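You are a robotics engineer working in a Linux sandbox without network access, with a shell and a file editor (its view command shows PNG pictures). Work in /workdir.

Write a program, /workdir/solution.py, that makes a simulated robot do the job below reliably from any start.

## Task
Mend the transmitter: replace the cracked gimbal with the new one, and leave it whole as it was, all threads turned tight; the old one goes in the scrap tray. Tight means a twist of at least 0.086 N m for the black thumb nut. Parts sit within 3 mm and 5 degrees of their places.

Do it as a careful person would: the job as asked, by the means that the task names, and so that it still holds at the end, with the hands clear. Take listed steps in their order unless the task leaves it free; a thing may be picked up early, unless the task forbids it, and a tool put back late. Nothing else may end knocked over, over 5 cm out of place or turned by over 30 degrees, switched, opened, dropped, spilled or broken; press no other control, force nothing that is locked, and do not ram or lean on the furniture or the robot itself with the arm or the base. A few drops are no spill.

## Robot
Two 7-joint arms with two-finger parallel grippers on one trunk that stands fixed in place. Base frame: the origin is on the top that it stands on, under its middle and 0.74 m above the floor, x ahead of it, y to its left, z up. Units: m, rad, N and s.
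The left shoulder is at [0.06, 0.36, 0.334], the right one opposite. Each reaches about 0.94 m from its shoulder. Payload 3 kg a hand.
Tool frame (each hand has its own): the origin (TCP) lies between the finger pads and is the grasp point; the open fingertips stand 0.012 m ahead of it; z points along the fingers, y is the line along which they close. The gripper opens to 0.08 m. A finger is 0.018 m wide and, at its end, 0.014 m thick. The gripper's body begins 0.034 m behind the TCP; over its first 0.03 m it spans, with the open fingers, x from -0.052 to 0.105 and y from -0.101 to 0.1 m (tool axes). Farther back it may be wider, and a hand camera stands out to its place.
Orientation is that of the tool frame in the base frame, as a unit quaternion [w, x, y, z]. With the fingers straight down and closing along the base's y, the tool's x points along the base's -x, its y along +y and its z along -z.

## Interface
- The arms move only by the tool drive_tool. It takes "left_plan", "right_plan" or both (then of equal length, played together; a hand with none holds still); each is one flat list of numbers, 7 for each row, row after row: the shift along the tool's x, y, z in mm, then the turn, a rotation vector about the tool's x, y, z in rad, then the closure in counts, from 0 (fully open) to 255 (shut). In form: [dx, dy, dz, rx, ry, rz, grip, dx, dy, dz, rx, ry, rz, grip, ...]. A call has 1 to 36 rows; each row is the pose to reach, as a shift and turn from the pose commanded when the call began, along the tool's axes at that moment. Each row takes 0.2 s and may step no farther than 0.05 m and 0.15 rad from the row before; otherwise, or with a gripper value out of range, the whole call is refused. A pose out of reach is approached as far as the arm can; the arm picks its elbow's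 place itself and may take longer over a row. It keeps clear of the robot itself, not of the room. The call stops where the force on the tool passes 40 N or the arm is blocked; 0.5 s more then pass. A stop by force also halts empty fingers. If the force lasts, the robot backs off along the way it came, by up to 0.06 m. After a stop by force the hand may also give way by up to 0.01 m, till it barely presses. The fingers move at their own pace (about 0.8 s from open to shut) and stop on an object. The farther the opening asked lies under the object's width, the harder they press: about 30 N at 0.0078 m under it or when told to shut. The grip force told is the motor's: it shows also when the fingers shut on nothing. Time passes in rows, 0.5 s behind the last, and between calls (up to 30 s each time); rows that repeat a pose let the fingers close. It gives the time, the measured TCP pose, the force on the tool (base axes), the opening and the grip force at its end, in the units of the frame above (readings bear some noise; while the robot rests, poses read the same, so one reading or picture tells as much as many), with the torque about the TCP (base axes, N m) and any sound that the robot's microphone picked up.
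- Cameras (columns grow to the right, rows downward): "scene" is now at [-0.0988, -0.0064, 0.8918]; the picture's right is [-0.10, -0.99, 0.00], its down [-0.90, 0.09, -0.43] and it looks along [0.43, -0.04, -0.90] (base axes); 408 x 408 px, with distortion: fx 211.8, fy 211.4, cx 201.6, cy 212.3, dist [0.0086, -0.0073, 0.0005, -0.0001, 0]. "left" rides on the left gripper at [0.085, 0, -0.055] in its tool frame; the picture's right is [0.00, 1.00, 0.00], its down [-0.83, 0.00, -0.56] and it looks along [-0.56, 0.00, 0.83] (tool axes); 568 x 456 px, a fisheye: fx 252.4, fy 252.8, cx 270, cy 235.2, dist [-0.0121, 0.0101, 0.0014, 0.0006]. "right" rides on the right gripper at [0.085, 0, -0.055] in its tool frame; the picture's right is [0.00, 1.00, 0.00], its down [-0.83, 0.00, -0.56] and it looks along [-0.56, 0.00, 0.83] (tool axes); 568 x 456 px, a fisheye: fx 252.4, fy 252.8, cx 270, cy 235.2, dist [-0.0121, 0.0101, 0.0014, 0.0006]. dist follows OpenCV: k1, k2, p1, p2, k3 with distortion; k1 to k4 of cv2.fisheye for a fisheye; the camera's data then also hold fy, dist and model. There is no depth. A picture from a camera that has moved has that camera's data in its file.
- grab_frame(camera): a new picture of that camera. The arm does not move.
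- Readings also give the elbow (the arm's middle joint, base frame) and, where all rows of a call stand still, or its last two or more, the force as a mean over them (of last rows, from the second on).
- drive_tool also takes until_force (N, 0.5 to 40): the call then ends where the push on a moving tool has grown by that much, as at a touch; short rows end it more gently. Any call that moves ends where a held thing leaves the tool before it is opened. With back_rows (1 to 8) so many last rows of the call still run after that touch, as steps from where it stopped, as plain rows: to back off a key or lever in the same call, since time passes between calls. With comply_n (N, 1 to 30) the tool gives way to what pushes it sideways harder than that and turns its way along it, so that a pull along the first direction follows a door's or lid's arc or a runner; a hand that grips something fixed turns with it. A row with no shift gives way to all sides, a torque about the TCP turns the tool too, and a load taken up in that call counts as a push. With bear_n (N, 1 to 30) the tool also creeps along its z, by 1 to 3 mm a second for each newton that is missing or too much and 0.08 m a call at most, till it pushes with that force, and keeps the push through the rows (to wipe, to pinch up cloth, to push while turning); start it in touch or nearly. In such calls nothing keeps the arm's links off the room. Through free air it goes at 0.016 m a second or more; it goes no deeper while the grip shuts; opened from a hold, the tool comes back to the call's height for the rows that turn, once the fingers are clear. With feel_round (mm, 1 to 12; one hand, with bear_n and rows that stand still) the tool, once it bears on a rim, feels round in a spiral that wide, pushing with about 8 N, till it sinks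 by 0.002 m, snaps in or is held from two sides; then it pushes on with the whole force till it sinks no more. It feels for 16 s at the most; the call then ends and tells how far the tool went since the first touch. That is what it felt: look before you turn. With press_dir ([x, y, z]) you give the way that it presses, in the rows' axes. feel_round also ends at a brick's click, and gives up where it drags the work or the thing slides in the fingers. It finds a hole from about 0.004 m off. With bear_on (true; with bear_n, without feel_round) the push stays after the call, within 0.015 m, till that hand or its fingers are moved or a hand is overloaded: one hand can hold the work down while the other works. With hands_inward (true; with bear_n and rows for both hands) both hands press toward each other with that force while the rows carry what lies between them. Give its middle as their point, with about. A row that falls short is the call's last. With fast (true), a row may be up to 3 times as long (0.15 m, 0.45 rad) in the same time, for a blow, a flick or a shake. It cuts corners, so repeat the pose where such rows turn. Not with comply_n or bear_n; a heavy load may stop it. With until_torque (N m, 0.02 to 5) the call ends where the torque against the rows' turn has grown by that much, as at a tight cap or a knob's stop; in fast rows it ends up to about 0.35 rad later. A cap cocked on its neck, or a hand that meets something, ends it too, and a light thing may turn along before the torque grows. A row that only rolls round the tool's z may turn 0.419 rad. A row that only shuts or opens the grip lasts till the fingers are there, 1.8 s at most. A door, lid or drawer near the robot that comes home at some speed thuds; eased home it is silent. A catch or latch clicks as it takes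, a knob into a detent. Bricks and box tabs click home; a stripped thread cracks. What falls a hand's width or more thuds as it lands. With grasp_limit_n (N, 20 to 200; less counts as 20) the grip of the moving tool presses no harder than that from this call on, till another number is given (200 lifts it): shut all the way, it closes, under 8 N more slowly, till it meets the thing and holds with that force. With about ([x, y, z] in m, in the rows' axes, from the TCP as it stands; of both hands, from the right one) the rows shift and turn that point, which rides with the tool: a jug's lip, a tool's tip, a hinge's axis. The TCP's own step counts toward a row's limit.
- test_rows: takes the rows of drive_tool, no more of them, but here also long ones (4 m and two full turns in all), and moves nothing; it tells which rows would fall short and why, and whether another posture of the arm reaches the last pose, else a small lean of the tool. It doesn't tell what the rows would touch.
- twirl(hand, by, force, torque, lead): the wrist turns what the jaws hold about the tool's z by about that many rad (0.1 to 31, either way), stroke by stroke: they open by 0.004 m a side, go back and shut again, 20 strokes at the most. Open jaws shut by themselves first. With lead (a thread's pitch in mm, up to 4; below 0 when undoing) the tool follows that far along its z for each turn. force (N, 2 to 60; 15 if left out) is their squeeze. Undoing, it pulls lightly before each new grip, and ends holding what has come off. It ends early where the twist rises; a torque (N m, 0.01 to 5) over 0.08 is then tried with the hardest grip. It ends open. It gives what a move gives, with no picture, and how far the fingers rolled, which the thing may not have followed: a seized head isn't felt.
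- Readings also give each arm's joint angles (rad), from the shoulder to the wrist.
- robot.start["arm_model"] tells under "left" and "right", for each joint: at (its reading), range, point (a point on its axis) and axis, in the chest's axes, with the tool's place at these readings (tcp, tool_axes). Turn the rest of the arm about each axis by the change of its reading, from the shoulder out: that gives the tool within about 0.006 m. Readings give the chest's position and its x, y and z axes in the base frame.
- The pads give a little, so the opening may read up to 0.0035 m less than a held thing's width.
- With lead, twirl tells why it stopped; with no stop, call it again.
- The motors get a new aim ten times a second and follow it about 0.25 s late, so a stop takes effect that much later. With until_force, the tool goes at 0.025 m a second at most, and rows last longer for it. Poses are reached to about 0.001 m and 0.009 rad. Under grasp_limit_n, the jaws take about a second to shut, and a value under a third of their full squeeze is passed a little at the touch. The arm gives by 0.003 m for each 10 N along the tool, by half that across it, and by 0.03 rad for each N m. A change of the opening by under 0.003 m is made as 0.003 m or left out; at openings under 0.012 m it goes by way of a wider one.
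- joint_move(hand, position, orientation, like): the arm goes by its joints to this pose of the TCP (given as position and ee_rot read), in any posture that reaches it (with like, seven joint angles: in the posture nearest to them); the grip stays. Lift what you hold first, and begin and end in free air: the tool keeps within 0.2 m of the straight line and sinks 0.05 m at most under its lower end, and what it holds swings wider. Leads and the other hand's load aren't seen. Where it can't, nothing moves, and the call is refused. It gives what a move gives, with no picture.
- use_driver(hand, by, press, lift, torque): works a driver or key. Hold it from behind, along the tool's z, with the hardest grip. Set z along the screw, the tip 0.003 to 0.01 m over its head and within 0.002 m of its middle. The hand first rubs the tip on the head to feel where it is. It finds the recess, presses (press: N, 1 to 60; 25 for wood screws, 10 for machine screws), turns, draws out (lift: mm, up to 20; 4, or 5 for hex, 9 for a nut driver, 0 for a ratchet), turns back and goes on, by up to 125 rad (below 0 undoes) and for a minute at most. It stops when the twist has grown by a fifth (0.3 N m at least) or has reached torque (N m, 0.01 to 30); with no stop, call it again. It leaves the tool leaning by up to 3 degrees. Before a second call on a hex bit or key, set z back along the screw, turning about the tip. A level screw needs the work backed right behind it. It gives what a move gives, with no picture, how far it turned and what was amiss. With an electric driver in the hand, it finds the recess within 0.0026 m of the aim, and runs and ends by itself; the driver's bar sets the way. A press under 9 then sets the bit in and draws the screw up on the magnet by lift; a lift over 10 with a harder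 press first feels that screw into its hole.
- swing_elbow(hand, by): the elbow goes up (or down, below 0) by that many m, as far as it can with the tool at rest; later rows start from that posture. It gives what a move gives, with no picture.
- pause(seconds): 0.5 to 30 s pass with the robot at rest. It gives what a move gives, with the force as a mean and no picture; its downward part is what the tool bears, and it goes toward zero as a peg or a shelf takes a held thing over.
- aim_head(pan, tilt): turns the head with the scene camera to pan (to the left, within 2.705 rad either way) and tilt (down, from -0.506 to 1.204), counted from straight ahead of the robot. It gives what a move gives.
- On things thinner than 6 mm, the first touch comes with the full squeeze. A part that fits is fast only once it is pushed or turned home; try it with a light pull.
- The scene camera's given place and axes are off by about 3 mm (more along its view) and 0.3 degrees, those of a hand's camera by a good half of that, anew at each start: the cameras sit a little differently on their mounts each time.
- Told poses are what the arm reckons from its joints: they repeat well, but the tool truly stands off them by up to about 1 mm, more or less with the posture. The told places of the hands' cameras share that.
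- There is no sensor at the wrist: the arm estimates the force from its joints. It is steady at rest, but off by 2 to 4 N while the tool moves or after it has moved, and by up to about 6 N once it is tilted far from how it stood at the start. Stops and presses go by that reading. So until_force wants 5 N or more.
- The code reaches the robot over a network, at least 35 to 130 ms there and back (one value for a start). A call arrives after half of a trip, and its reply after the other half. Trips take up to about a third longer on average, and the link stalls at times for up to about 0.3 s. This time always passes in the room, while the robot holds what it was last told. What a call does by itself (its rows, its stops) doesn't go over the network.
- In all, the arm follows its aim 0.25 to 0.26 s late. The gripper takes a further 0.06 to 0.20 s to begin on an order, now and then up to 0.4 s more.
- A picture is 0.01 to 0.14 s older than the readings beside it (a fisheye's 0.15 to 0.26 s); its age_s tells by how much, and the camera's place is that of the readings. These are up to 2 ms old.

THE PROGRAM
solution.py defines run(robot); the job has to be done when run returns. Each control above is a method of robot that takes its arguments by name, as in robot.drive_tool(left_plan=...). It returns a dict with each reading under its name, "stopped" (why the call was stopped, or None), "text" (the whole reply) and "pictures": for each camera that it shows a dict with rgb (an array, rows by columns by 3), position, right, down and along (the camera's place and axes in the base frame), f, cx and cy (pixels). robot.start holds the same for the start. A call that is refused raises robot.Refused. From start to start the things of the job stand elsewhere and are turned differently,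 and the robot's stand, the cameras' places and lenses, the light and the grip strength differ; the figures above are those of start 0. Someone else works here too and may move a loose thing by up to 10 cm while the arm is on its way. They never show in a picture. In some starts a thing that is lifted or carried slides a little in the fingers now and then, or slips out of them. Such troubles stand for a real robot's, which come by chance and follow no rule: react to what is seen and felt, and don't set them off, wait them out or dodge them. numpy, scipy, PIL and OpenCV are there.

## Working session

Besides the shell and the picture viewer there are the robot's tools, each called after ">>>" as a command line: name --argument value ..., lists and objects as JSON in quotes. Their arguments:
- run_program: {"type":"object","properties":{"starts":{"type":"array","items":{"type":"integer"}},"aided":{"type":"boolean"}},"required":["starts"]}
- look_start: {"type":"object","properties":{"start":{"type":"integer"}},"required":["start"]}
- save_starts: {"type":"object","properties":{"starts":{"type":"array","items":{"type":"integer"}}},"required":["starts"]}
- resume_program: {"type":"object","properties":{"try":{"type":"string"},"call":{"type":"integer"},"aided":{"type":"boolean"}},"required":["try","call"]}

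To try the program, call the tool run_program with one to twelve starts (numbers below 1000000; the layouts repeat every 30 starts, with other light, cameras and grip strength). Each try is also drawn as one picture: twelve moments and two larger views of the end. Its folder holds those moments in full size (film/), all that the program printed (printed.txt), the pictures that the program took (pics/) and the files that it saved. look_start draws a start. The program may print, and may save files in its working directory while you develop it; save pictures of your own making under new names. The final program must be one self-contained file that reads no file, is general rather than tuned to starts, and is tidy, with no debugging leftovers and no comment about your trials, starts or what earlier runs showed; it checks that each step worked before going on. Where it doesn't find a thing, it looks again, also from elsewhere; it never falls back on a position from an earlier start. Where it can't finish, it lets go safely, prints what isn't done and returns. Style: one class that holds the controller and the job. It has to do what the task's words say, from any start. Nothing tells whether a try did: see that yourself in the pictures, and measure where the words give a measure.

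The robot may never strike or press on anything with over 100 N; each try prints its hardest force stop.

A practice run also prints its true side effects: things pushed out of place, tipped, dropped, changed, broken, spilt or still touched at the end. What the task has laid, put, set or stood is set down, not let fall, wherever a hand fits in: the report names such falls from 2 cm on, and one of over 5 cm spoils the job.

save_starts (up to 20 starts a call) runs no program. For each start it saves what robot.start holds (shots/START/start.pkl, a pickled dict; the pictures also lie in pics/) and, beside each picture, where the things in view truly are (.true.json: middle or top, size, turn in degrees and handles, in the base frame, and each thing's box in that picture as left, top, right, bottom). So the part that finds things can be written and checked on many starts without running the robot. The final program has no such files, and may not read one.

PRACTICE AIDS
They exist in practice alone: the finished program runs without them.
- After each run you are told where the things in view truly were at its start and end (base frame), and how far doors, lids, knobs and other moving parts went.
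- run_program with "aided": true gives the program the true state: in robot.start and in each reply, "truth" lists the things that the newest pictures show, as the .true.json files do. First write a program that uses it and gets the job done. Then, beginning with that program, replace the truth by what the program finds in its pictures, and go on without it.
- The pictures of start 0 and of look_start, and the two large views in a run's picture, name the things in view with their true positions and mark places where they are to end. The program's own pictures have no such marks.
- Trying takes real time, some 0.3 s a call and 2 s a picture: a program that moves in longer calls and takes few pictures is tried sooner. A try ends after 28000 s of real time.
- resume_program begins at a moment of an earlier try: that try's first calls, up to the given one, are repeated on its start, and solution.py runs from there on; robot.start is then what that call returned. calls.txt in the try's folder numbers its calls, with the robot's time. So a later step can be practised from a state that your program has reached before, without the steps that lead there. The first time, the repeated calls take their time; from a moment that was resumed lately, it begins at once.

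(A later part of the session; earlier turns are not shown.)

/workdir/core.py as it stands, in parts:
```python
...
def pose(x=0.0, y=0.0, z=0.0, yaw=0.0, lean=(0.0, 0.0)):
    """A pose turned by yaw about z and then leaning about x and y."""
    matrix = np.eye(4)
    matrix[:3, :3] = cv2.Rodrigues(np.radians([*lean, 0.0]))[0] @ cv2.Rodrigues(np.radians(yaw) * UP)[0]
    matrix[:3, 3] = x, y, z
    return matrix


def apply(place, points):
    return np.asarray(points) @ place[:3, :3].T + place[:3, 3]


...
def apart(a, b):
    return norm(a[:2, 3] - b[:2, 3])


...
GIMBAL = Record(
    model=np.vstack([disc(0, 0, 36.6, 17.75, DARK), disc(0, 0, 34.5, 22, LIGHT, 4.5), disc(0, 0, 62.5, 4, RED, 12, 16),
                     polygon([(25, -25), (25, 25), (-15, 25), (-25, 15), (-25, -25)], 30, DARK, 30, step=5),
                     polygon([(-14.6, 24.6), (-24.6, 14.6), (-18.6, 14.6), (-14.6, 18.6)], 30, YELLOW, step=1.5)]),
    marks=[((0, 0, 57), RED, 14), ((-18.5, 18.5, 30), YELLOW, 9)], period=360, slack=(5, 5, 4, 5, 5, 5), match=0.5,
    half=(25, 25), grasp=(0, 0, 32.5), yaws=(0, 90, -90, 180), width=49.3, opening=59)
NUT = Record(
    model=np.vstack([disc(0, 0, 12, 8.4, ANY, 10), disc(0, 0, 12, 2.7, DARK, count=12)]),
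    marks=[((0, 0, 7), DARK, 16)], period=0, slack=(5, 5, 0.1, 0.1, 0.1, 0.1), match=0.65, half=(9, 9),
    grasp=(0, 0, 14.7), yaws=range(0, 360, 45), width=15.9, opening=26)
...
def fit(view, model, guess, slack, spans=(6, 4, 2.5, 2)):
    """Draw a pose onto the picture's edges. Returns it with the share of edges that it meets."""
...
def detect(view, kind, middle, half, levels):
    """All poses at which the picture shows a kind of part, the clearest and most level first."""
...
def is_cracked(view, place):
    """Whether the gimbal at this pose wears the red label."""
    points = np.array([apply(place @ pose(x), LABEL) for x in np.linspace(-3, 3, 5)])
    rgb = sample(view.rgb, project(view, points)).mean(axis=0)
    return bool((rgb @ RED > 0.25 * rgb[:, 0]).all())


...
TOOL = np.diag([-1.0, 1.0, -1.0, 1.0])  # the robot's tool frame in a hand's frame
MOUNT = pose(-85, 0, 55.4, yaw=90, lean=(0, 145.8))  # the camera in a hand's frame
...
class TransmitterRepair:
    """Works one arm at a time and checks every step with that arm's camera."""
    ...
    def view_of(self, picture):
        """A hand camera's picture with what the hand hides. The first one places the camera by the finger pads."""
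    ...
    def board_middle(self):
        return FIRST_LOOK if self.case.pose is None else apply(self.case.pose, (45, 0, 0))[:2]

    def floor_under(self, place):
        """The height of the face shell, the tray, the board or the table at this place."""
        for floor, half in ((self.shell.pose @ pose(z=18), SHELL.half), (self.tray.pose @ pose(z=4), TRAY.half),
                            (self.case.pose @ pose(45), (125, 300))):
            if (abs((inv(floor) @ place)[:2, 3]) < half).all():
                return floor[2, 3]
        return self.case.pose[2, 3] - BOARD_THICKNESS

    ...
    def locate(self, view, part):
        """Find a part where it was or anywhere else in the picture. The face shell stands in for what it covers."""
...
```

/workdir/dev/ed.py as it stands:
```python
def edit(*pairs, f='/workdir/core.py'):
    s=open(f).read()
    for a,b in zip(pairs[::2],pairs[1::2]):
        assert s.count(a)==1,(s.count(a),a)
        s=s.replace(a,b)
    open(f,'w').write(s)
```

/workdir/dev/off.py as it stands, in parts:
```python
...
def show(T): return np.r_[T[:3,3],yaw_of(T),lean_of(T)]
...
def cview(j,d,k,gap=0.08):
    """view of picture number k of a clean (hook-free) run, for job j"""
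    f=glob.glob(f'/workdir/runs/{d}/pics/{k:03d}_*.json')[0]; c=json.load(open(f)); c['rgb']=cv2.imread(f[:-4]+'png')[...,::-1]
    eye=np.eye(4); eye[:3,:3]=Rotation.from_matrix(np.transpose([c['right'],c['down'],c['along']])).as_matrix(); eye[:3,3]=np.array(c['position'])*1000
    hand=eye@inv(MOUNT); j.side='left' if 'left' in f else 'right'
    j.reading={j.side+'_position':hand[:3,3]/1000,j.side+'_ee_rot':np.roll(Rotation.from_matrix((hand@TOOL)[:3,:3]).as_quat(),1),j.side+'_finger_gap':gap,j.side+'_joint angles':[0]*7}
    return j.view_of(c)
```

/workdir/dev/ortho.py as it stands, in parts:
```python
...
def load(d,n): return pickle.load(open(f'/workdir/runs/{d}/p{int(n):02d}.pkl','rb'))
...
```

```bash
cd /workdir && sed -n 660,960p core.py
```

```text
    def let_go(self, part=None):
        """Open the jaws round a part, if one is given, and draw the hand up. Returns False: nothing is held."""
        if part:
            self.set_jaws(max(part.kind.opening, min(OPEN, self.gap() + 5)))
        self.held = None
        out = self.hand() @ pose(z=15)
        self.move(out, raised(out), step=14)
        return False

    def give_up_hold(self):
        """Set the part down where it is, if it is still in the fingers."""
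        part = self.held
        if self.check_hold():
            self.ease(pose(z=-part.pose[2, 3]) @ self.hand(), 7)
            part.pose = self.hand() @ inv(self.grip)
        return self.let_go(part)

    def carry(self, goal):
        """Take the held part over its goal, passing low above the things on the way so that it can't fall far."""
        part, things, (x, y) = self.held, self.obstacles(self.held), self.held.kind.half
        poses = [self.hand(), *self.route([pose(z=HOVER) @ goal @ self.grip], 20)]
        for hand in poses:
            while min(room_round(hand @ inv(self.grip), [(-x, x, -y, y, 0)], things),
                      self.clearance(hand, part)) < 12:
                hand[2, 3] += 4
        heights = maximum_filter1d([hand[2, 3] for hand in poses], 3)
        for index, hand in enumerate(poses):
            hand[2, 3] = min(max(heights[:index + 1]), max(heights[index:]))
        return self.move(poses[0], *poses, step=22, settle=1)

    def lower(self, goal, guide):
        """Carry the held part to its goal till it touches, watching it and the thing that guides it there."""
        view = self.carry(goal()) and self.check_hold()
        if not view or (guide and not self.track(view, guide)):
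            return False
        if self.held.pose[2, 3] - goal()[2, 3] > HOVER + 5:
            if not (self.ease(pose(z=HOVER) @ goal() @ self.grip) and self.check_hold()):
                return False
        target = goal() @ self.grip
        self.move(pose(z=self.hand()[2, 3] - target[2, 3]) @ target)
        if self.ease(pose(z=2) @ target, 7, step=2):
            self.move(pose(z=-4) @ target, step=1.5, until_force=6)
        self.held.pose = self.hand() @ inv(self.grip)
        return self.grips(self.held)

    def set_down(self, goal, guide=None):
        """Set the held part down at its goal. Where something is in the way, it stays in the hand."""
        part = self.held
        if not self.lower(goal, guide) or part.pose[2, 3] - goal()[2, 3] > 5:
            return False
        part.pose = upright(part.pose, goal()[2, 3])
        self.let_go(part)
        return True

    def insert(self, goal, guide=None):
        """Bring the held part home into a close seat, feeling for it if need be. The jaws stay shut."""
        part = self.held
        for _ in range(3):
            if not self.lower(goal, guide):
                return False
            for feel in ({}, {"feel_round": 4}):
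                self.call("drive_tool", **self.plan([self.hand()] * 8), bear_n=6 if part.kind is NUT else 12, **feel)
                if not self.check_hold():
                    return False
                if part.pose[2, 3] - goal()[2, 3] < 2.2 and apart(part.pose, goal()) < 4:
                    return True
        return False

    def set_held_aside(self):
        """Put the held part on the board so that it can be gripped anew."""
        tried = []
        while len(tried) < 3 and self.check_hold():
            tried.append(self.free_spot(self.held, self.grip, [self.side], tried))
            if self.set_down(lambda: tried[-1]):
                return
        self.give_up_hold()

    def fetch(self, part, goal, sight=False):
        """Get a part into a hand that can bring it to the goal, by way of a spot on the board if need be.

        With sight, the hand first looks at the lower shell from over the goal, where the part will hide it.
        """
        sides = sorted(SIGNS, key=lambda side: (self.strain(side, part.pose), self.strain(side, goal),
                                                side != self.side))
        for side in sides:
            self.use_arm(side)
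            near = self.strain(side, goal) <= 25
            grip = self.choose_grip(part, part.pose, goal) if near else None
            if grip is not None:
                if sight and self.travel(raised(goal @ grip)):
                    self.track(self.look(), self.case)
                return self.take(part, grip)
            grip = self.choose_grip(part, part.pose, None)
            if grip is not None:
                next_grip = self.choose_grip(part, goal, goal) if near and part.kind is not NUT else None
                spot = self.free_spot(part, grip, SIGNS, next_grip=next_grip)
                if self.take(part, grip):
                    self.set_down(lambda: spot)
                return False
        raise RuntimeError(f"the {part.name} is out of reach")

    def lies_at(self, part, goal, within):
        """Look whether a part stands level at the goal."""
        return (self.track(self.look(), part) and apart(part.pose, goal) < within
                and abs(part.pose[2, 3] - goal[2, 3]) < 2.5 and norm(lean_of(part.pose)) < 3.5)

    # Threads

    def stroke_at(self, place):
        """The lowest and highest yaw of the longest stroke that the hand can make on a nut."""
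        easy = self.easy_yaw(place)
        for span, inset in product((180, 135, 90, 60), range(0, 130, 10)):
            ends = sorted(easy + SIGNS[self.side] * (135 - inset - turn) for turn in (0, span))
            hands = [pose(*place[:2, 3], place[2, 3] + NUT.grasp[2], yaw) for yaw in (ends[0] - 5, ends[1] + 5)]
            if self.can_reach(raised(hands[0]), *hands):
                return ends
        raise RuntimeError("the hand has no room to turn a thumb nut")

    def spin(self, nut, turn, stroke):
        """Run a nut along its thread by this turn (above zero undoes) in long strokes, ending open at their start."""
        x, y, z = apply(self.seat_of(nut), NUT.grasp)
        rise = PITCH / 360
        start, z = (stroke[0], z) if turn > 0 else (stroke[1], z + THREAD_TURN * rise)
        self.opening = NUT.opening
        self.move(pose(x, y, z, start))
        while abs(turn) > 1:
            part = np.sign(turn) * min(abs(turn), stroke[1] - stroke[0])
            angles = np.linspace(0, part, 2 + int(abs(part) / 23))
            forth = [pose(x, y, z + angle * rise, start + angle) for angle in (0, *angles, part)]
            z, turn = z + part * rise, turn - part
            back = [pose(x, y, z, start + angle) for angle in angles[::-1]]
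            openings = [NUT.opening] + [0] * (len(forth) - 1) + [NUT.opening] * len(back)
            if self.call("drive_tool", **self.plan(forth + back, openings), grasp_limit_n=200 if part > 0 else 20):
                self.set_jaws(NUT.opening)
                self.move(back[-1])

    def reach_nut(self, nut, yaw):
        """Bring the open jaws round a nut that sits on its stud. Returns whether they got there."""
        def target(height=0):
            return pose(*apply(self.seat_of(nut), NUT.grasp) + height * UP, yaw)

        self.opening = NUT.opening
        return (self.travel(raised(target())) and self.ease(target(28)) and self.track(self.look(), self.shell)
                and self.ease(target())) or self.let_go()

    def tighten(self, nut, stroke):
        """Turn a nut that is nearly home till it takes the full twist. Returns whether it did."""
        for _ in range(3):
            if "rose to the torque" in self.call("twirl", hand=self.side, by=12, lead=PITCH, force=25, torque=TIGHT):
                return True
            self.move(pose(*apply(self.seat_of(nut), NUT.grasp), stroke[1]))
        return False

    # The steps of the job

    def attempts(self, *wanted):
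        """Begin each try at a step with a fresh look at the things that it needs or has to keep clear of."""
        for _ in range(8):
            if self.held:
                self.set_held_aside()
            self.survey(self.case, *([] if self.new.fitted else [self.tray, self.new]), *wanted)
            yield
        raise RuntimeError("the step failed again and again")

    def inspect(self):
        """Place both cameras on their hands, find the things and tell the cracked gimbal from the good one."""
        for side in ("left", "right"):
            self.side = side
            self.view_of(self.robot.start["pictures"][side])
        self.move(upright(self.hand(), max(FREE_HEIGHT, self.hand()[2, 3])))
        self.side = "left"
        self.use_arm("right")
        self.survey(self.tray, self.new)
        self.travel(raised(self.case.pose @ pose(20)))
        view = self.look()
        self.track(view, self.shell)
        if is_cracked(view, self.good.pose):
            self.old.seat, self.good.seat = self.good.seat, self.old.seat
            self.note(self.shell, self.shell.pose)
        if not is_cracked(view, self.old.pose) or is_cracked(view, self.good.pose):
            raise RuntimeError("it is not plain which gimbal is cracked")
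        self.new.seat = self.old.seat

    def unscrew(self, nut):
        """Undo a nut till it lifts off without the shell, or is no longer on its stud, and put it on the board."""
        for _ in self.attempts():
            spot, stroke = self.free_spot(nut, pose(*NUT.grasp), [self.side]), self.stroke_at(self.seat_of(nut))
            if not self.reach_nut(nut, stroke[0]):
                continue
            self.spin(nut, THREAD_TURN + 180, stroke)
            self.set_jaws(0)
            gone, seat = not self.grips(nut), self.seat_of(self.shell)
            if (self.lift(nut, pose(*NUT.grasp)) and self.lies_at(self.shell, seat, 5)) or gone:
                break
            if self.held:
                self.give_up_hold()
        nut.fitted = False
        if not (self.held and self.set_down(lambda: spot) and self.lies_at(nut, spot, 8)):
            self.set_aside(nut)

    def set_aside(self, part):
        """Put a part on a free spot of the board."""
        for _ in self.attempts(part):
            spot = self.free_spot(part, pose(*part.kind.grasp), [self.side])
            if self.fetch(part, spot) and self.set_down(lambda: spot) and self.lies_at(part, spot, 8):
                return

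    def scrap(self, part):
        """See to it that a part stands in the scrap tray."""
        def goal():
            return self.tray.pose @ pose(z=4)

        for _ in self.attempts(self.tray, part):
            if apart(part.pose, goal()) < 28 and norm(lean_of(part.pose)) < 8:
                return
            if self.fetch(part, goal()) and self.set_down(goal, self.tray) and self.lies_at(part, goal(), 28):
                return

    def refit(self, part):
        """Put a part in its seat and look whether it sits there."""
        for _ in self.attempts(part):
            if not (self.fetch(part, self.seat_of(part), sight=True) and self.insert(lambda: self.seat_of(part))):
                continue
            self.let_go(part)
            if part is not self.shell:
                self.track(self.look(), self.case)
            part.fitted = self.lies_at(part, self.seat_of(part), 3)
            if part.fitted:
                return

    def screw_on(self, nut):
        """Put a nut on its stud and turn it tight. One that doesn't end tight on its seat comes off for another try."""
        def goal():
            return pose(*apply(self.seat_of(nut), (0, 0, 5)), np.clip(0, *stroke))

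        for _ in self.attempts(nut):
            if not self.fetch(nut, self.seat_of(nut)):
                continue
            stroke = self.stroke_at(self.seat_of(nut))
            if not self.insert(goal, self.shell):
                continue
            self.held = None
            self.set_jaws(NUT.opening)
            self.spin(nut, 90 - THREAD_TURN, stroke)
            nut.fitted, nut.pose = self.tighten(nut, stroke), self.seat_of(nut)
            self.let_go(nut)
            if nut.fitted and self.lies_at(nut, self.seat_of(nut), 2.5):
                return
            self.unscrew(nut)

    def run(self):
        """Do the steps in order, tell what is left undone, and end with the hands clear."""
        steps = [("find the parts", self.inspect),
                 *((f"take off the {nut.name}", self.unscrew, nut) for nut in self.nuts),
                 *((f"take off the {part.name}", self.set_aside, part) for part in (self.shell, self.clamp)),
                 ("put the cracked gimbal in the scrap tray", self.scrap, self.old),
                 *((f"fit the {part.name}", self.refit, part) for part in (self.new, self.clamp, self.shell)),
                 *((f"tighten the {nut.name}", self.screw_on, nut) for nut in self.nuts),
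                 ("see that the cracked gimbal is still in the scrap tray", self.scrap, self.old)]
        try:
            while steps:
                _, action, *arguments = steps[0]
                action(*arguments)
                steps.pop(0)
            print("The transmitter is mended and the cracked gimbal is in the scrap tray.")
        except (RuntimeError, self.robot.Refused) as trouble:
            print(f"Stopped, because {trouble}. Not done: {'; '.join(step[0] for step in steps)}.")
            if self.held:
                self.give_up_hold()
        self.rest()


def run(robot):
    TransmitterRepair(robot).run()
```

```bash
cd /workdir && cmp core.py solution.py && cmp core.py dev/core_022.py && echo same; cat dev/ed.py; echo ------; cat dev/off.py; echo ------; cat dev/t33.py; echo ------; cat dev/t35.py; ls runs | tail -14
```

```text
same
def edit(*pairs, f='/workdir/core.py'):
    s=open(f).read()
    for a,b in zip(pairs[::2],pairs[1::2]):
        assert s.count(a)==1,(s.count(a),a)
        s=s.replace(a,b)
    open(f,'w').write(s)
------
"""offline helpers on core.py"""
import sys,pickle,glob,json,time
sys.path.insert(0,'/workdir'); sys.path.insert(0,'/workdir/dev')
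from core import *
import core
from ortho import load,save,truth
np.set_printoptions(precision=1,suppress=True,linewidth=190)
_J={}
def job(s):
    if s not in _J:
        st=pickle.load(open(f'/workdir/shots/{s}/start.pkl','rb'))
        j=TransmitterRepair(Record(start=st))
        for j.side in ('left','right'): j.view_of(st['pictures'][j.side])
        _J[s]=j
    return _J[s]
def oview(d,n):
    c=load(d,n)
    if 'mounts' in c:
        j=TransmitterRepair(Record(start=None)); j.mounts=c['mounts']
        for p in j.parts: p.pose,p.fitted=c['parts'][p.name]
        j.held=next((p for p in j.parts if p.name==c['held']),None); j.grip=c['grip']; j.new.seat=j.old.seat
    else: j=job(int(d.split('start')[1]))
    j.side=c['hand']; j.reading=c['read']; v=j.view_of(c); v.c=c; v.j=j; return v
def show(T): return np.r_[T[:3,3],yaw_of(T),lean_of(T)]
def overlay(v,items,scale=2,crop=True,gamma=0.8):
    im=cv2.resize((255*(v.rgb.clip(0,255)/255)**gamma).astype(np.uint8),None,fx=scale,fy=scale,interpolation=cv2.INTER_CUBIC); P=[]
    for model,T in items:
        _,px,o,seen=[a[0] for a in outline(v,model,T[None])]; c=contrast(v,model,px[None],o)[0]
        for p,s,k in zip(px,seen,c):
            q=((p+.5)*scale-.5).round().astype(int); P.append(q); cv2.circle(im,(int(q[0]),int(q[1])),1,(0,0,255) if not s else (0,255,0) if k>9 else (255,0,255),-1)
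    if crop and P:
        lo=np.clip(np.min(P,0)-20*scale,0,[500*scale,400*scale]); hi=np.maximum(np.max(P,0)+20*scale,lo+10); im=im[lo[1]:hi[1],lo[0]:hi[0]]
    return im[::-1,::-1].copy()
def cview(j,d,k,gap=0.08):
    """view of picture number k of a clean (hook-free) run, for job j"""
    f=glob.glob(f'/workdir/runs/{d}/pics/{k:03d}_*.json')[0]; c=json.load(open(f)); c['rgb']=cv2.imread(f[:-4]+'png')[...,::-1]
    eye=np.eye(4); eye[:3,:3]=Rotation.from_matrix(np.transpose([c['right'],c['down'],c['along']])).as_matrix(); eye[:3,3]=np.array(c['position'])*1000
    hand=eye@inv(MOUNT); j.side='left' if 'left' in f else 'right'
    j.reading={j.side+'_position':hand[:3,3]/1000,j.side+'_ee_rot':np.roll(Rotation.from_matrix((hand@TOOL)[:3,:3]).as_quat(),1),j.side+'_finger_gap':gap,j.side+'_joint angles':[0]*7}
    return j.view_of(c)
------
from off import *
j=TransmitterRepair(Record(start=None)); j.new.seat=j.old.seat; j.new.fitted=True; j.old.fitted=False; j.nuts[1].fitted=False
for f in sorted(glob.glob('../runs/022_start200/pics/*right.json'))[:2]:
    k=int(f.split('/')[-1][:3]); v=cview(j,'022_start200',k); print(k,{s:show(m@inv(MOUNT)) for s,m in j.mounts.items()},v.clear.mean(),j.locate(v,j.case),j.locate(v,j.tray))
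j.note(j.shell,pose(268,80,34.4)); j.old.pose=pose(337,-161,14); j.tray.pose=pose(336,-160,10.4)
for k in (397,408):
    v=cview(j,'022_start200',k)
    for p in (j.case,j.tray,j.old,j.nuts[1]): print(k,p.name,j.locate(v,p),p.pose is not None and show(p.pose))
    for T in detect(v,NUT,j.board_middle()-(35,0),(175,360),j.case.pose[2,3]+np.array([0,-10,4,19,42])):
        if j.could_be(v,j.nuts[1],T): print('   ',show(inv(j.case.pose)@T)[:3],'%.2f'%fit(v,NUT.model,T,NUT.slack)[1])
    print([round(j.clearance(j.nuts[1].pose@pose(*NUT.grasp,y),j.nuts[1])) for y in NUT.yaws])
print([round(j.clearance(pose(407,44,10.4)@pose(*NUT.grasp,y),j.nuts[1])) for y in NUT.yaws])
------
# map of best clearance for a moved part; '.' level grip ok, 'p' only pitched, digits: mm missing
from off import *
def setup(stage):
    j=TransmitterRepair(Record(start=None)); j.new.seat=j.old.seat; j.old.fitted=False; j.new.fitted=stage!='new'
    for p in j.nuts+[j.shell]*(stage in('new','clamp','shell'))+[j.clamp]*(stage in('new','clamp')): p.fitted=False; p.pose=pose(*p.spot)
    if stage=='nutL': j.nuts[0].fitted=True
    j.note(j.case,pose()); j.tray.pose=pose(66,-240); j.old.pose=pose(66,-240,4)
    return j,dict(new=j.new,clamp=j.clamp,shell=j.shell,nutR=j.nuts[0],nutL=j.nuts[1])[stage]
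if __name__=='__main__':
  for stage in ('nutR','nutL'):
    j,p=setup(stage); things=j.obstacles(p); j.obstacles=lambda _:things; print(stage)
    for x in range(160,20,-10):
        s=''
        for y in range(10,-250,-6):
            T=pose(x,y)
            if not 45<apart(T,pose(*p.spot))<101 or (abs(x)<75 and abs(y)<98) or (abs(x-66)<62 and abs(y+240)<62) or room_round(T,[(-9,9,-9,9,-1)],things)<3: s+=' '; continue
            a=max(j.clearance(T@pose(*NUT.grasp,w),p) for w in NUT.yaws)
            b=a if a>-3 else max(j.clearance(T@pose(*NUT.grasp,w)@pose(lean=(0,q)),p) for w in NUT.yaws for q in (0,12,-12,24,-24))
            s+='.' if a>-3 else 'p' if b>-3 else str(min(9,int(-b)))
        print('%4d'%x,s)
021_start177
021_start179
022_start185
022_start186
022_start187
022_start188
022_start193
022_start194
022_start199
022_start200
022_start208
022_start215
022_start217
022_start245
```

```bash
cd /workdir && cat dev/hook.py; echo -----; cat dev/sheet.py; echo -----; cat dev/pl.py; ls dev; ls runs/022_start245 runs/022_start245/pics | head -60
```

```text
# ---- development hook ----
import pickle as _pk, traceback as _tb, sys as _sys
np.set_printoptions(precision=1, suppress=True, linewidth=200)
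_log = open('log.txt', 'w', buffering=1)
def _show(T): return np.r_[T[:3, 3], yaw_of(T), lean_of(T)]
def _fmt(a):
    if isinstance(a, np.ndarray) and a.shape == (4, 4): return str(_show(a))
    if isinstance(a, Record): return getattr(a, 'name', 'view')
    if callable(a): return 'fn'
    if isinstance(a, float): return '%.1f' % a
    if isinstance(a, (tuple, list)): return '(' + ' '.join(map(_fmt, a)) + ')'
    return str(a)
_S = Record(depth=0, n=0, truth=[], job=None, calls=0, q=0)
def _say(*a): print('%6.1f' % _S.job.reading['t'], '  ' * _S.depth, *a, file=_log)
_NAMES = {'lower shell': 'transmitter lower shell', 'face shell': 'white face shell', 'right thumb nut': 'black thumb nut', 'left thumb nut': 'black thumb nut', 'good gimbal': 'right gimbal'}
def _err(part):
    ts = [t for t in _S.truth or [] if t['name'] == _NAMES.get(part.name, part.name) and 'centre' in t]
    if not ts or part.pose is None: return ''
    c = apply(part.pose, (14 if part.kind is CASE else 0, 0, {id(CASE): 25.5, id(SHELL): 15.5, id(CLAMP): 7, id(GIMBAL): 31.5, id(NUT): 6, id(TRAY): 14}[id(part.kind)]))
    t = min(ts, key=lambda t: norm(np.array(t['centre']) * 1000 - c))
    return 'ERR %s yaw %.1f tilt %s' % (c - np.array(t['centre']) * 1000, wrap(yaw_of(part.pose) - t['yaw'] - 90), t.get('tilt'))
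def _wrap(name):
    f = getattr(TransmitterRepair, name)
    def g(self, *a, **k):
        quiet = name in ('track', 'check_hold', 'can_reach', 'move')
        if not quiet: _say('>', name, *map(_fmt, a)); _S.depth += 1
        try: r = f(self, *a, **k)
        finally: _S.depth -= not quiet
        if name == 'track': _say('track', a[1].name, r, 'q %.2f' % _S.q, _fmt(a[1].pose), _err(a[1]))
        elif name == 'check_hold': _say('hold', self.held.name, r is not None, 'q %.2f' % _S.q, _fmt(inv(self.grip)), _fmt(self.held.pose), _err(self.held))
        elif name == 'move': _say('move', r, _fmt(a[-1]), 'off', _show(inv(a[-1]) @ self.hand()), 'F', self.reading[self.side + '_contact_force'], 'gap %.1f' % self.gap(), 'q', np.array(self.reading[self.side + '_joint angles']), '#%d' % _S.calls)
        elif name == 'can_reach':
            if not r: _say('cannot reach', _fmt(a[-1]))
        else: _say('<', name, _fmt(r), *([_fmt(a[1].pose), _err(a[1])] if name == 'locate' else []))
        _S.q = 0
        return r
    setattr(TransmitterRepair, name, g)
for _n in 'move can_reach swing use_arm track locate survey check_hold choose_grip free_spot take lift let_go give_up_hold carry lower set_down insert set_held_aside fetch lies_at stroke_at spin reach_nut inspect unscrew set_aside scrap refit screw_on stand_up'.split():
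    if hasattr(TransmitterRepair, _n): _wrap(_n)
_fit = fit
def fit(*a, **k):
    r = _fit(*a, **k); _S.q = max(_S.q, r[1]); return r
class _Spy:
    def __init__(s, r): s.r = r; s.start = r.start; s.Refused = r.Refused
    def __getattr__(s, name):
        def f(**k):
            _S.calls += 1
            try: o = getattr(s.r, name)(**k)
            except s.Refused as e: _say('REFUSED', name, e); raise
            if name == 'grab_frame':
                j = _S.job; _S.n += 1; _S.truth = o.get('truth')
                c = dict(o['pictures'][k['camera']], truth=_S.truth, hand=j.side, read={k: v for k, v in j.reading.items() if k not in ('pictures', 'truth', 'arm_model')},
                         mounts=j.mounts, parts={p.name: (p.pose, p.fitted) for p in j.parts}, held=j.held and j.held.name, grip=j.grip)
                _pk.dump(c, open('p%02d.pkl' % _S.n, 'wb')); _say('PIC', _S.n, '#%d' % _S.calls)
            else:
                ex = [l for l in o['text'].split('\n') if not l.startswith(('left_', 'right_', 'chest', 't:', 'head', 'every row', 'stops so far')) and 'joints allow' not in l]
                if ex or name in ('twirl', 'joint_move') or 'bear_n' in k or 'grasp_limit_n' in k:
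                    h = _S.job.side
                    _say('  ', name, {a: b for a, b in k.items() if a in ('bear_n', 'feel_round', 'by')}, ex, *([np.array(o[h + '_position']) * 1000, 'gap', o[h + '_finger_gap'], o[h + '_grip_force'], 'F', o[h + '_contact_force'], 'q', np.array(o[h + '_joint angles']), '#%d' % _S.calls] if 'left_position' in o else []))
            return o
        return f
def run(robot):
    _S.job = TransmitterRepair(_Spy(robot))
    try: _S.job.run()
    except Exception: _say(_tb.format_exc()); print(_tb.format_exc()[-400:])
    print('t', _S.job.reading['t'], 'pics', _S.n, 'calls', _S.calls)
-----
"""sheet.py run_dir first last [cols] : contact sheet of a clean run's pictures -> dev/o.png"""
import cv2,glob,numpy as np,json,sys
d,a,b=sys.argv[1],int(sys.argv[2]),int(sys.argv[3]); n=int(sys.argv[4]) if len(sys.argv)>4 else 4; T=[]
for f in sorted(glob.glob(f'/workdir/runs/{d}/pics/*.png')):
    k=int(f.split('/')[-1].split('_')[0])
    if a<=k<=b and k:
        p=json.load(open(f[:-3]+'json'))['position']; im=cv2.resize(cv2.imread(f)[::-1,::-1],(340,273),interpolation=cv2.INTER_AREA)
        cv2.putText(im,f.split('/')[-1][:5]+' '+str([round(1000*v) for v in p]),(5,16),0,0.5,(0,0,255),2); T.append(im)
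T+=[0*T[0]]*(-len(T)%n)
cv2.imwrite('/workdir/dev/o.png',np.vstack([np.hstack(T[i:i+n]) for i in range(0,len(T),n)]))
-----
import glob,json,sys,numpy as np
for f in sorted(glob.glob(f'/workdir/runs/{sys.argv[1]}/pics/*.json')):
    if int(f.split('/')[-1].split('_')[0])>=int(sys.argv[2]):
        c=json.load(open(f)); print(f.split('/')[-1][:5],*[round(1000*v) for v in c['position']],'y%d'%np.degrees(np.arctan2(c['along'][1],c['along'][0])),end=' | ')
print()
base.py
cams.py
core_015.py
core_016.py
core_017.py
core_018.py
core_019.py
core_020.py
core_022.py
e1.py
e19.py
e20.py
e22.py
ed.py
ends020.png
ends021.png
ev.sh
hook.py
lg.sh
mos.py
new_mid.txt
o.png
off.py
ortho.py
pk.py
pl.py
retry104.png
retry108.png
retry155.png
retry_rest.png
sheet.py
t1.py
t10.py
t11.py
t12.py
t13.py
t14.py
t15.py
t16.py
t17.py
t18.py
t19.py
t2.py
t20.py
t21.py
t22.py
t23.py
t24.py
t25.py
t26.py
t27.py
t28.py
t29.py
t3.py
t30.py
t31.py
t32.py
t33.py
t34.py
t35.py
t4.py
t5.py
t6.py
t7.py
t8.py
t9.py
tune.py
util.py
vis.py
runs/022_start245:
calls.txt
film
film.png
pics
printed.txt
solution.py

runs/022_start245/pics:
000_left.json
000_left.png
000_right.json
000_right.png
000_scene.json
000_scene.png
009_right.json
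009_right.png
012_right.json
012_right.png
016_right.json
016_right.png
019_right.json
019_right.png
026_right.json
026_right.png
056_right.json
056_right.png
060_right.json
060_right.png
068_right.json
068_right.png
072_right.json
072_right.png
079_right.json
079_right.png
105_right.json
105_right.png
108_right.json
108_right.png
112_right.json
112_right.png
119_right.json
119_right.png
123_right.json
123_right.png
128_right.json
128_right.png
131_right.json
131_right.png
140_right.json
140_right.png
143_right.json
143_right.png
151_right.json
151_right.png
154_right.json
154_right.png
159_right.json
159_right.png
163_right.json
```

```bash
cd /workdir/dev && python pl.py 022_start245 195; cat ../runs/022_start245/printed.txt; python sheet.py 022_start245 205 270; python t35.py
```

```text
197_l 278 109 180 y-89 | 201_l 278 111 129 y-90 | 209_l 337 -175 137 y-90 | 212_l 335 -176 117 y-88 | 220_l 334 -176 180 y-89 | 223_l 229 -20 333 y0 | 241_l 251 -195 182 y-153 | 245_l 231 -22 334 y0 | 248_l 250 -151 333 y0 | 252_l 249 108 334 y0 | 255_l 310 -21 334 y0 | 258_l 190 -81 334 y0 | 262_l 289 -271 334 y0 | 265_l 331 228 336 y0 | 269_l 276 110 180 y-89 | 272_l 265 51 174 y-67 | 277_l 230 -20 334 y0 | 280_l 250 -152 333 y0 | 283_l 250 109 335 y0 | 287_l 310 -22 334 y0 | 290_l 190 -81 334 y0 | 293_l 291 -271 333 y0 | 297_l 329 229 332 y0 | 301_l 277 109 179 y-88 | 304_l 268 44 182 y-66 | 308_l 229 -21 334 y0 | 311_l 251 -151 334 y0 | 315_l 250 109 335 y0 | 318_l 310 -21 333 y0 | 321_l 190 -81 334 y0 | 324_l 290 -272 335 y0 | 328_l 333 228 335 y0 | 332_l 278 110 179 y-89 | 335_l 269 43 182 y-67 | 339_l 229 -21 334 y0 | 342_l 250 -151 334 y0 | 346_l 250 109 333 y0 | 349_l 310 -21 334 y0 | 352_l 191 -81 334 y0 | 355_l 290 -271 334 y0 | 359_l 329 229 336 y0 | 363_l 276 110 180 y-89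 | 366_l 292 38 184 y-100 | 370_l 230 -21 334 y0 | 374_l 250 -150 334 y0 | 378_l 248 109 334 y0 | 381_l 310 -21 334 y0 | 384_l 190 -82 334 y0 | 387_l 290 -271 334 y0 | 391_l 329 229 333 y0 | 395_l 278 109 179 y-89 | 398_l 301 40 178 y-112 | 402_l 230 -21 334 y0 | 405_l 249 -151 333 y0 | 408_l 251 109 334 y0 | 412_l 310 -21 334 y0 | 415_l 191 -81 335 y0 | 418_l 291 -270 333 y0 | 421_l 331 228 335 y0 | 425_l 278 110 180 y-89 | 428_l 306 40 177 y-115 | 433_l 229 -20 334 y0 | 436_l 250 -151 334 y0 | 439_l 250 109 334 y0 | 442_l 311 -22 334 y0 | 445_l 191 -82 335 y0 | 449_l 291 -272 334 y0 | 452_l 329 228 333 y0 | 456_l 278 110 179 y-88 | 459_l 308 40 176 y-118 | 
Stopped, because the step failed again and again. Not done: fit the new gimbal; fit the gimbal clamp; fit the face shell; tighten the right thumb nut; tighten the left thumb nut; see that the cracked gimbal is still in the scrap tray.
nutR
 160           9999999993p           8999999999  
 150           3333333333             3399999999 
 140           ..35                    366666666 
 130           ..77                    344444444 
 120           pp46                              
 110           ppppp                             
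 100           p.p..p.p..                        
  90            ...........        ..            
  80             ....................            
  70                   ..............            
  60                   ..............            
  50                   ..............            
  40                   ..............            
  30                       ........              
nutL
 160  99999999999          ppppppppp68           
 150  3333333333             ppppppp333          
 140 5555555555              ..........          
 130 pppppppppp               .........          
 120 pppppppppp               .....pp            
 110  ppppppppp              ....pppp            
 100          .p            .........            
  90           ...        ...........            
  80           3p....................            
  70                   .............             
  60                   ............              
  50                   ..........                
  40                   .......                   
  30                   pp.                       
```

View /workdir/runs/022_start245/film.png

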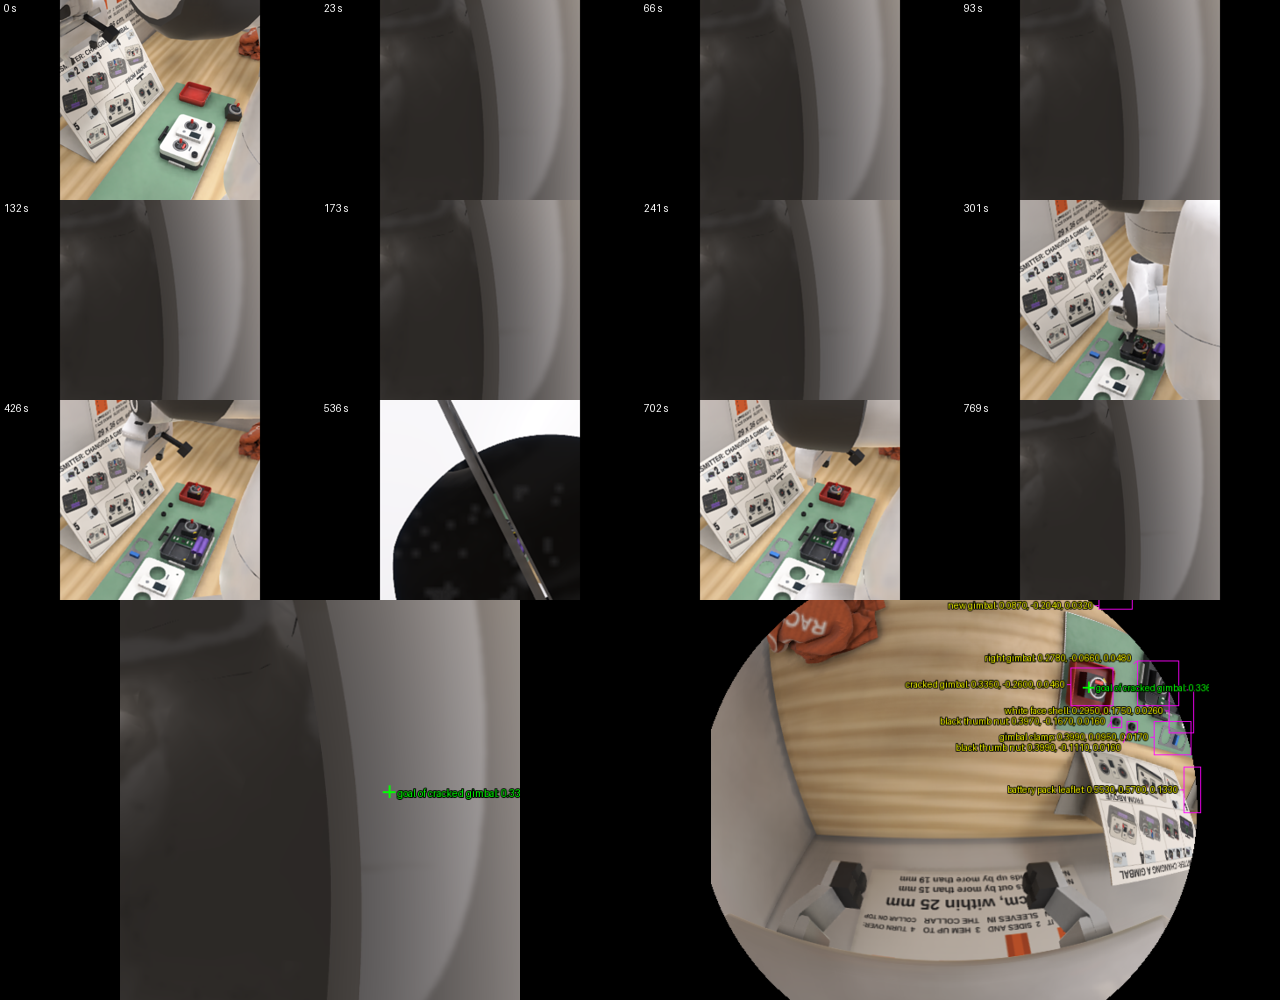

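View /workdir/dev/o.png

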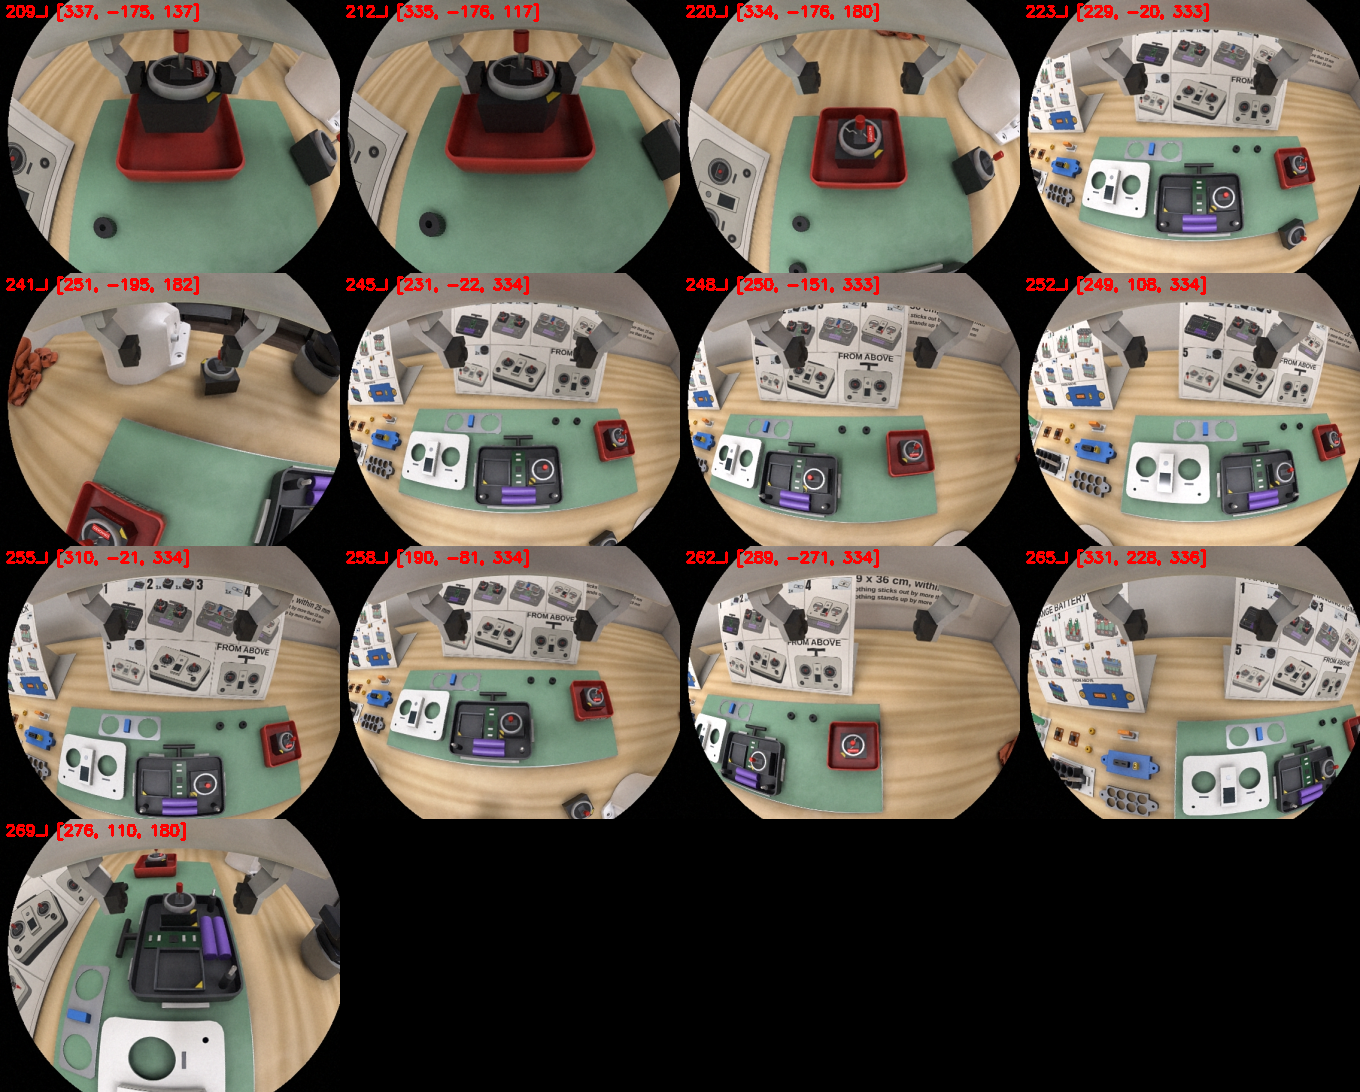

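```bash
cd /workdir && sed -n 200,270p runs/022_start245/calls.txt | cut -c1-170
```

```text
200 331.6 s test_rows
201 332.9 s test_rows
202 332.9 s test_rows
203 338.3 s drive_tool
204 339.4 s pause
205 339.5 s grab_frame
206 340.7 s drive_tool
207 346.1 s drive_tool
208 347.2 s pause
209 347.3 s grab_frame
210 353.1 s drive_tool
211 354.2 s pause
212 354.3 s grab_frame
213 361.0 s drive_tool
214 362.1 s pause
215 362.1 s grab_frame
216 367.4 s drive_tool
217 368.5 s pause
218 368.6 s grab_frame
219 374.3 s drive_tool
220 375.4 s pause
221 375.5 s grab_frame
222 381.0 s drive_tool
223 382.1 s pause
224 382.1 s grab_frame
225 390.2 s drive_tool
226 391.2 s pause
227 391.3 s grab_frame
228 393.1 s test_rows
229 396.3 s drive_tool
230 397.4 s pause
231 397.5 s grab_frame
232 398.9 s drive_tool
233 400.0 s pause
234 400.1 s grab_frame
235 401.3 s drive_tool
236 404.7 s drive_tool
237 405.8 s pause
238 405.9 s grab_frame
239 411.7 s drive_tool
240 412.8 s pause
241 412.9 s grab_frame
242 419.6 s drive_tool
243 420.7 s pause
244 420.8 s grab_frame
245 426.4 s drive_tool
246 427.5 s pause
247 427.6 s grab_frame
248 433.1 s drive_tool
249 434.2 s pause
250 434.3 s grab_frame
251 440.6 s drive_tool
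252 441.7 s pause
253 441.8 s grab_frame
254 449.4 s drive_tool
255 450.5 s pause
256 450.6 s grab_frame
257 450.7 s test_rows
258 453.9 s drive_tool
259 455.0 s pause
260 455.1 s grab_frame
261 456.5 s drive_tool
262 457.6 s pause
263 457.7 s grab_frame
264 458.9 s drive_tool
265 462.3 s drive_tool
266 463.4 s pause
267 463.5 s grab_frame
268 469.5 s drive_tool
269 470.6 s pause
270 470.7 s grab_frame
```

```bash
cd /workdir/dev && cat > t36.py <<'EOF'
from off import *
D='022_start245'
j=TransmitterRepair(Record(start=None)); j.new.seat=j.old.seat
for side in ('right','left'):
    f=f'/workdir/runs/{D}/pics/000_{side}.json'
    c=json.load(open(f)); c['rgb']=cv2.imread(f[:-4]+'png')[...,::-1]
    eye=np.eye(4); eye[:3,:3]=Rotation.from_matrix(np.transpose([c['right'],c['down'],c['along']])).as_matrix(); eye[:3,3]=np.array(c['position'])*1000
    hand=eye@inv(MOUNT); j.side=side
    j.reading={j.side+'_position':hand[:3,3]/1000,j.side+'_ee_rot':np.roll(Rotation.from_matrix((hand@TOOL)[:3,:3]).as_quat(),1),j.side+'_finger_gap':0.08,j.side+'_joint angles':[0]*7}
    j.view_of(c)
print(j.mounts.keys())
for k in (9,12):
    v=cview(j,D,k); print(k,[j.locate(v,p) for p in (j.case,j.tray,j.new)],show(j.case.pose),show(j.new.pose))
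z=j.case.pose[2,3]
for p,T in ((j.shell,pose(295,175,z)),(j.clamp,pose(399,95,z)),(j.nuts[0],pose(397,-167,z)),(j.nuts[1],pose(399,-111,z)),(j.old,pose(335,-260,z+4))):
    p.fitted=False; p.pose=T
new0=j.new.pose
for k in (223,241,245,248,252,255,258,262,265,290,297,328,359):
    v=cview(j,D,k,0.059 if k==241 else 0.08); j.new.pose=new0; t=time.time()
    ok=j.locate(v,j.new); print(k,ok,show(j.new.pose) if ok else '', '%.2f'%fit(v,GIMBAL.model,j.new.pose,GIMBAL.slack)[1] if ok else '','%.1fs'%(time.time()-t))
print('good',show(j.good.pose))
EOF
python t36.py
python - <<'EOF'
import json,glob,numpy as np
R=[]
for s in range(30):
    T={}
    for f in glob.glob(f'/workdir/shots/{s}/**/*.true.json',recursive=True):
        d=json.load(open(f)); d=d if isinstance(d,list) else d.get('things',d)
        for t in d:
            if 'centre' in t: T[t['name']]=t
    g=lambda n: np.round(np.array(T[n]['centre'][:2])*1000) if n in T else None
    print(s,g('white face shell'),T.get('white face shell',{}).get('yaw'),g('new gimbal'),[g(n) for n in T if 'tray' in n and 'scrap' in n])
EOF
```

```text
dict_keys(['right', 'left'])
9 [True, True, True] [271.9 -22.8   9.7   0.    0.    0. ] [ 184.5 -229.1    3.2  111.3    1.   -16.1]
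12 [True, True, True] [271.8 -22.4  10.6   0.    0.    0. ] [ 183.6 -228.2    2.9  109.5    0.   -15.4]
223 True [ 182.8 -225.6    2.5  109.1   -0.3  -14.8] 0.77 0.0s
241 False   1.0s
245 False   2.4s
248 False   2.6s
252 False   2.4s
255 False   2.4s
258 False   2.3s
262 False   2.0s
265 True [276.2 -34.   49.5 -10.4   2.2  11.2] 0.58 1.9s
290 False   2.3s
297 True [276.8 -32.5  49.6 -12.8   3.3   9.9] 0.63 2.0s
328 True [277.3 -33.8  49.4 -10.3   2.9   9.9] 0.61 2.1s
359 True [276.2 -34.1  49.8 -11.1   2.1  11. ] 0.61 2.4s
good [279.8 -68.4  16.6   0.    0.    0. ]
0 [220.  30.] -90.0 [ 178. -128.] [array([ 286., -210.])]
1 [220.  30.] -90.0 [ 155. -186.] [array([ 286., -210.])]
2 [270.  80.] -90.0 [ 219. -170.] [array([ 336., -160.])]
3 [270. 130.] -90.0 [181. -69.] []
4 [270.  30.] -90.0 [ 197. -135.] [array([ 336., -210.])]
5 [270. -20.] -90.0 [ 175. -222.] [array([ 336., -260.])]
6 [220.  30.] -90.0 [182. 179.] []
7 [270. -20.] -90.0 [ 179. -198.] [array([ 336., -260.])]
8 [270.  80.] -90.0 [ 216. -177.] [array([ 336., -160.])]
9 [270.  30.] -90.0 [ 176. -184.] [array([ 336., -210.])]
10 [270. 130.] -90.0 [172. -70.] []
11 [270.  80.] -90.0 [ 208. -108.] [array([ 336., -160.])]
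12 [270.  80.] -90.0 [ 237. -121.] [array([ 336., -160.])]
13 [220. 130.] -90.0 [155. -38.] [array([ 286., -110.])]
14 [270.  80.] -90.0 [ 231. -116.] [array([ 336., -160.])]
15 [270.  80.] -90.0 [228. -78.] []
16 [270. 130.] -90.0 [220. -60.] [array([ 336., -110.])]
17 [270.  80.] -90.0 [212. -90.] [array([ 336., -160.])]
18 [270.  80.] -90.0 [ 201. -142.] [array([ 336., -160.])]
19 [220.  30.] -90.0 [ 151. -191.] [array([ 286., -210.])]
20 [270.  80.] -90.0 [ 224. -133.] [array([ 336., -160.])]
21 [270.  80.] -90.0 [ 229. -167.] [array([ 336., -160.])]
22 [270.  80.] -90.0 [ 176. -100.] [array([ 336., -160.])]
23 [270. 130.] -90.0 [200. -35.] [array([ 336., -110.])]
24 [270.  30.] -90.0 [ 217. -183.] [array([ 336., -210.])]
25 [270.  80.] -90.0 [ 224. -124.] [array([ 336., -160.])]
26 [270.  80.] -90.0 [ 205. -102.] [array([ 336., -160.])]
27 [270.  80.] -90.0 [ 215. -158.] [array([ 336., -160.])]
28 [270. 180.] -90.0 [224. -34.] [array([336., -60.])]
29 [270. 180.] -90.0 [207. -73.] [array([336., -60.])]
```

```bash
cd /workdir/dev && cat > e23.py <<'EOF'
from ed import edit
edit('''        """Whether something that looks like this part is not one of its twins, and a nut rests on something."""
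        if part.kind is NUT and abs(place[2, 3] - self.floor_under(place)) > 3:
            return False
        twins = [other for other in self.parts if other.kind is part.kind and other is not part]
        if any(other.pose is not None and apart(other.pose, place) < 1.3 * part.kind.half[0] for other in twins):
            return False
        return part.kind is not GIMBAL or is_cracked(view, place) == (part is self.old)
''','''        """Whether something that looks like this part is not seen in line with a twin, and a nut rests on something."""
        kind, eye = part.kind, view.eye[:3, 3]
        if kind is NUT and abs(place[2, 3] - self.floor_under(place)) > 3:
            return False
        sight = apply(place, kind.grasp) - eye
        twins = [apply(other.pose, kind.grasp) - eye for other in self.parts
                 if other.kind is kind and other is not part and other.pose is not None]
        if any(norm(np.cross(twin, sight / norm(sight))) < 1.3 * kind.half[0] for twin in twins):
            return False
        return kind is not GIMBAL or is_cracked(view, place) == (part is self.old)
''',
'''        half = (230, 420) if self.case.pose is None else (175, 360)
        for place in detect(view, part.kind, self.board_middle() - (35, 0), half, levels):
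''','''        for place in detect(view, part.kind, self.board_middle() - (70, 0), (215, 370), levels):
''',
'''        for offset in ((0, 0), (20, -130), (20, 130), (80, 0), (-40, -60), (60, -250), (100, 250)):
''','''        for offset in STANDPOINTS:
''',
'''FIRST_LOOK = np.array([290.0, 60.0])  # where the search begins, in front of the trunk
''','''FIRST_LOOK = np.array([290.0, 60.0])  # where the search begins, in front of the trunk
STANDPOINTS = ((0, 0), (20, -130), (20, 130), (-80, -100), (-80, 100), (80, 0), (60, -250), (100, 250))
''',
'(175 + 0.4 * z, y, z)','(192 + 0.4 * z, y, z)',
'yaws=range(0, 360, 45)','yaws=range(0, 360, 15)')
EOF
python e23.py && python t36.py && python t35.py
```

```text
dict_keys(['right', 'left'])Traceback (most recent call last):
  File "/workdir/dev/t36.py", line 13, in <module>
    v=cview(j,D,k); print(k,[j.locate(v,p) for p in (j.case,j.tray,j.new)],show(j.case.pose),show(j.new.pose))
                             ~~~~~~~~^^^^^
  File "/workdir/core.py", line 518, in locate
    if self.could_be(view, part, place):
       ~~~~~~~~~~~~~^^^^^^^^^^^^^^^^^^^
  File "/workdir/core.py", line 490, in could_be
    sight = apply(place, kind.grasp) - eye
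                         ^^^^^^^^^^
AttributeError: 'types.SimpleNamespace' object has no attribute 'grasp'
```

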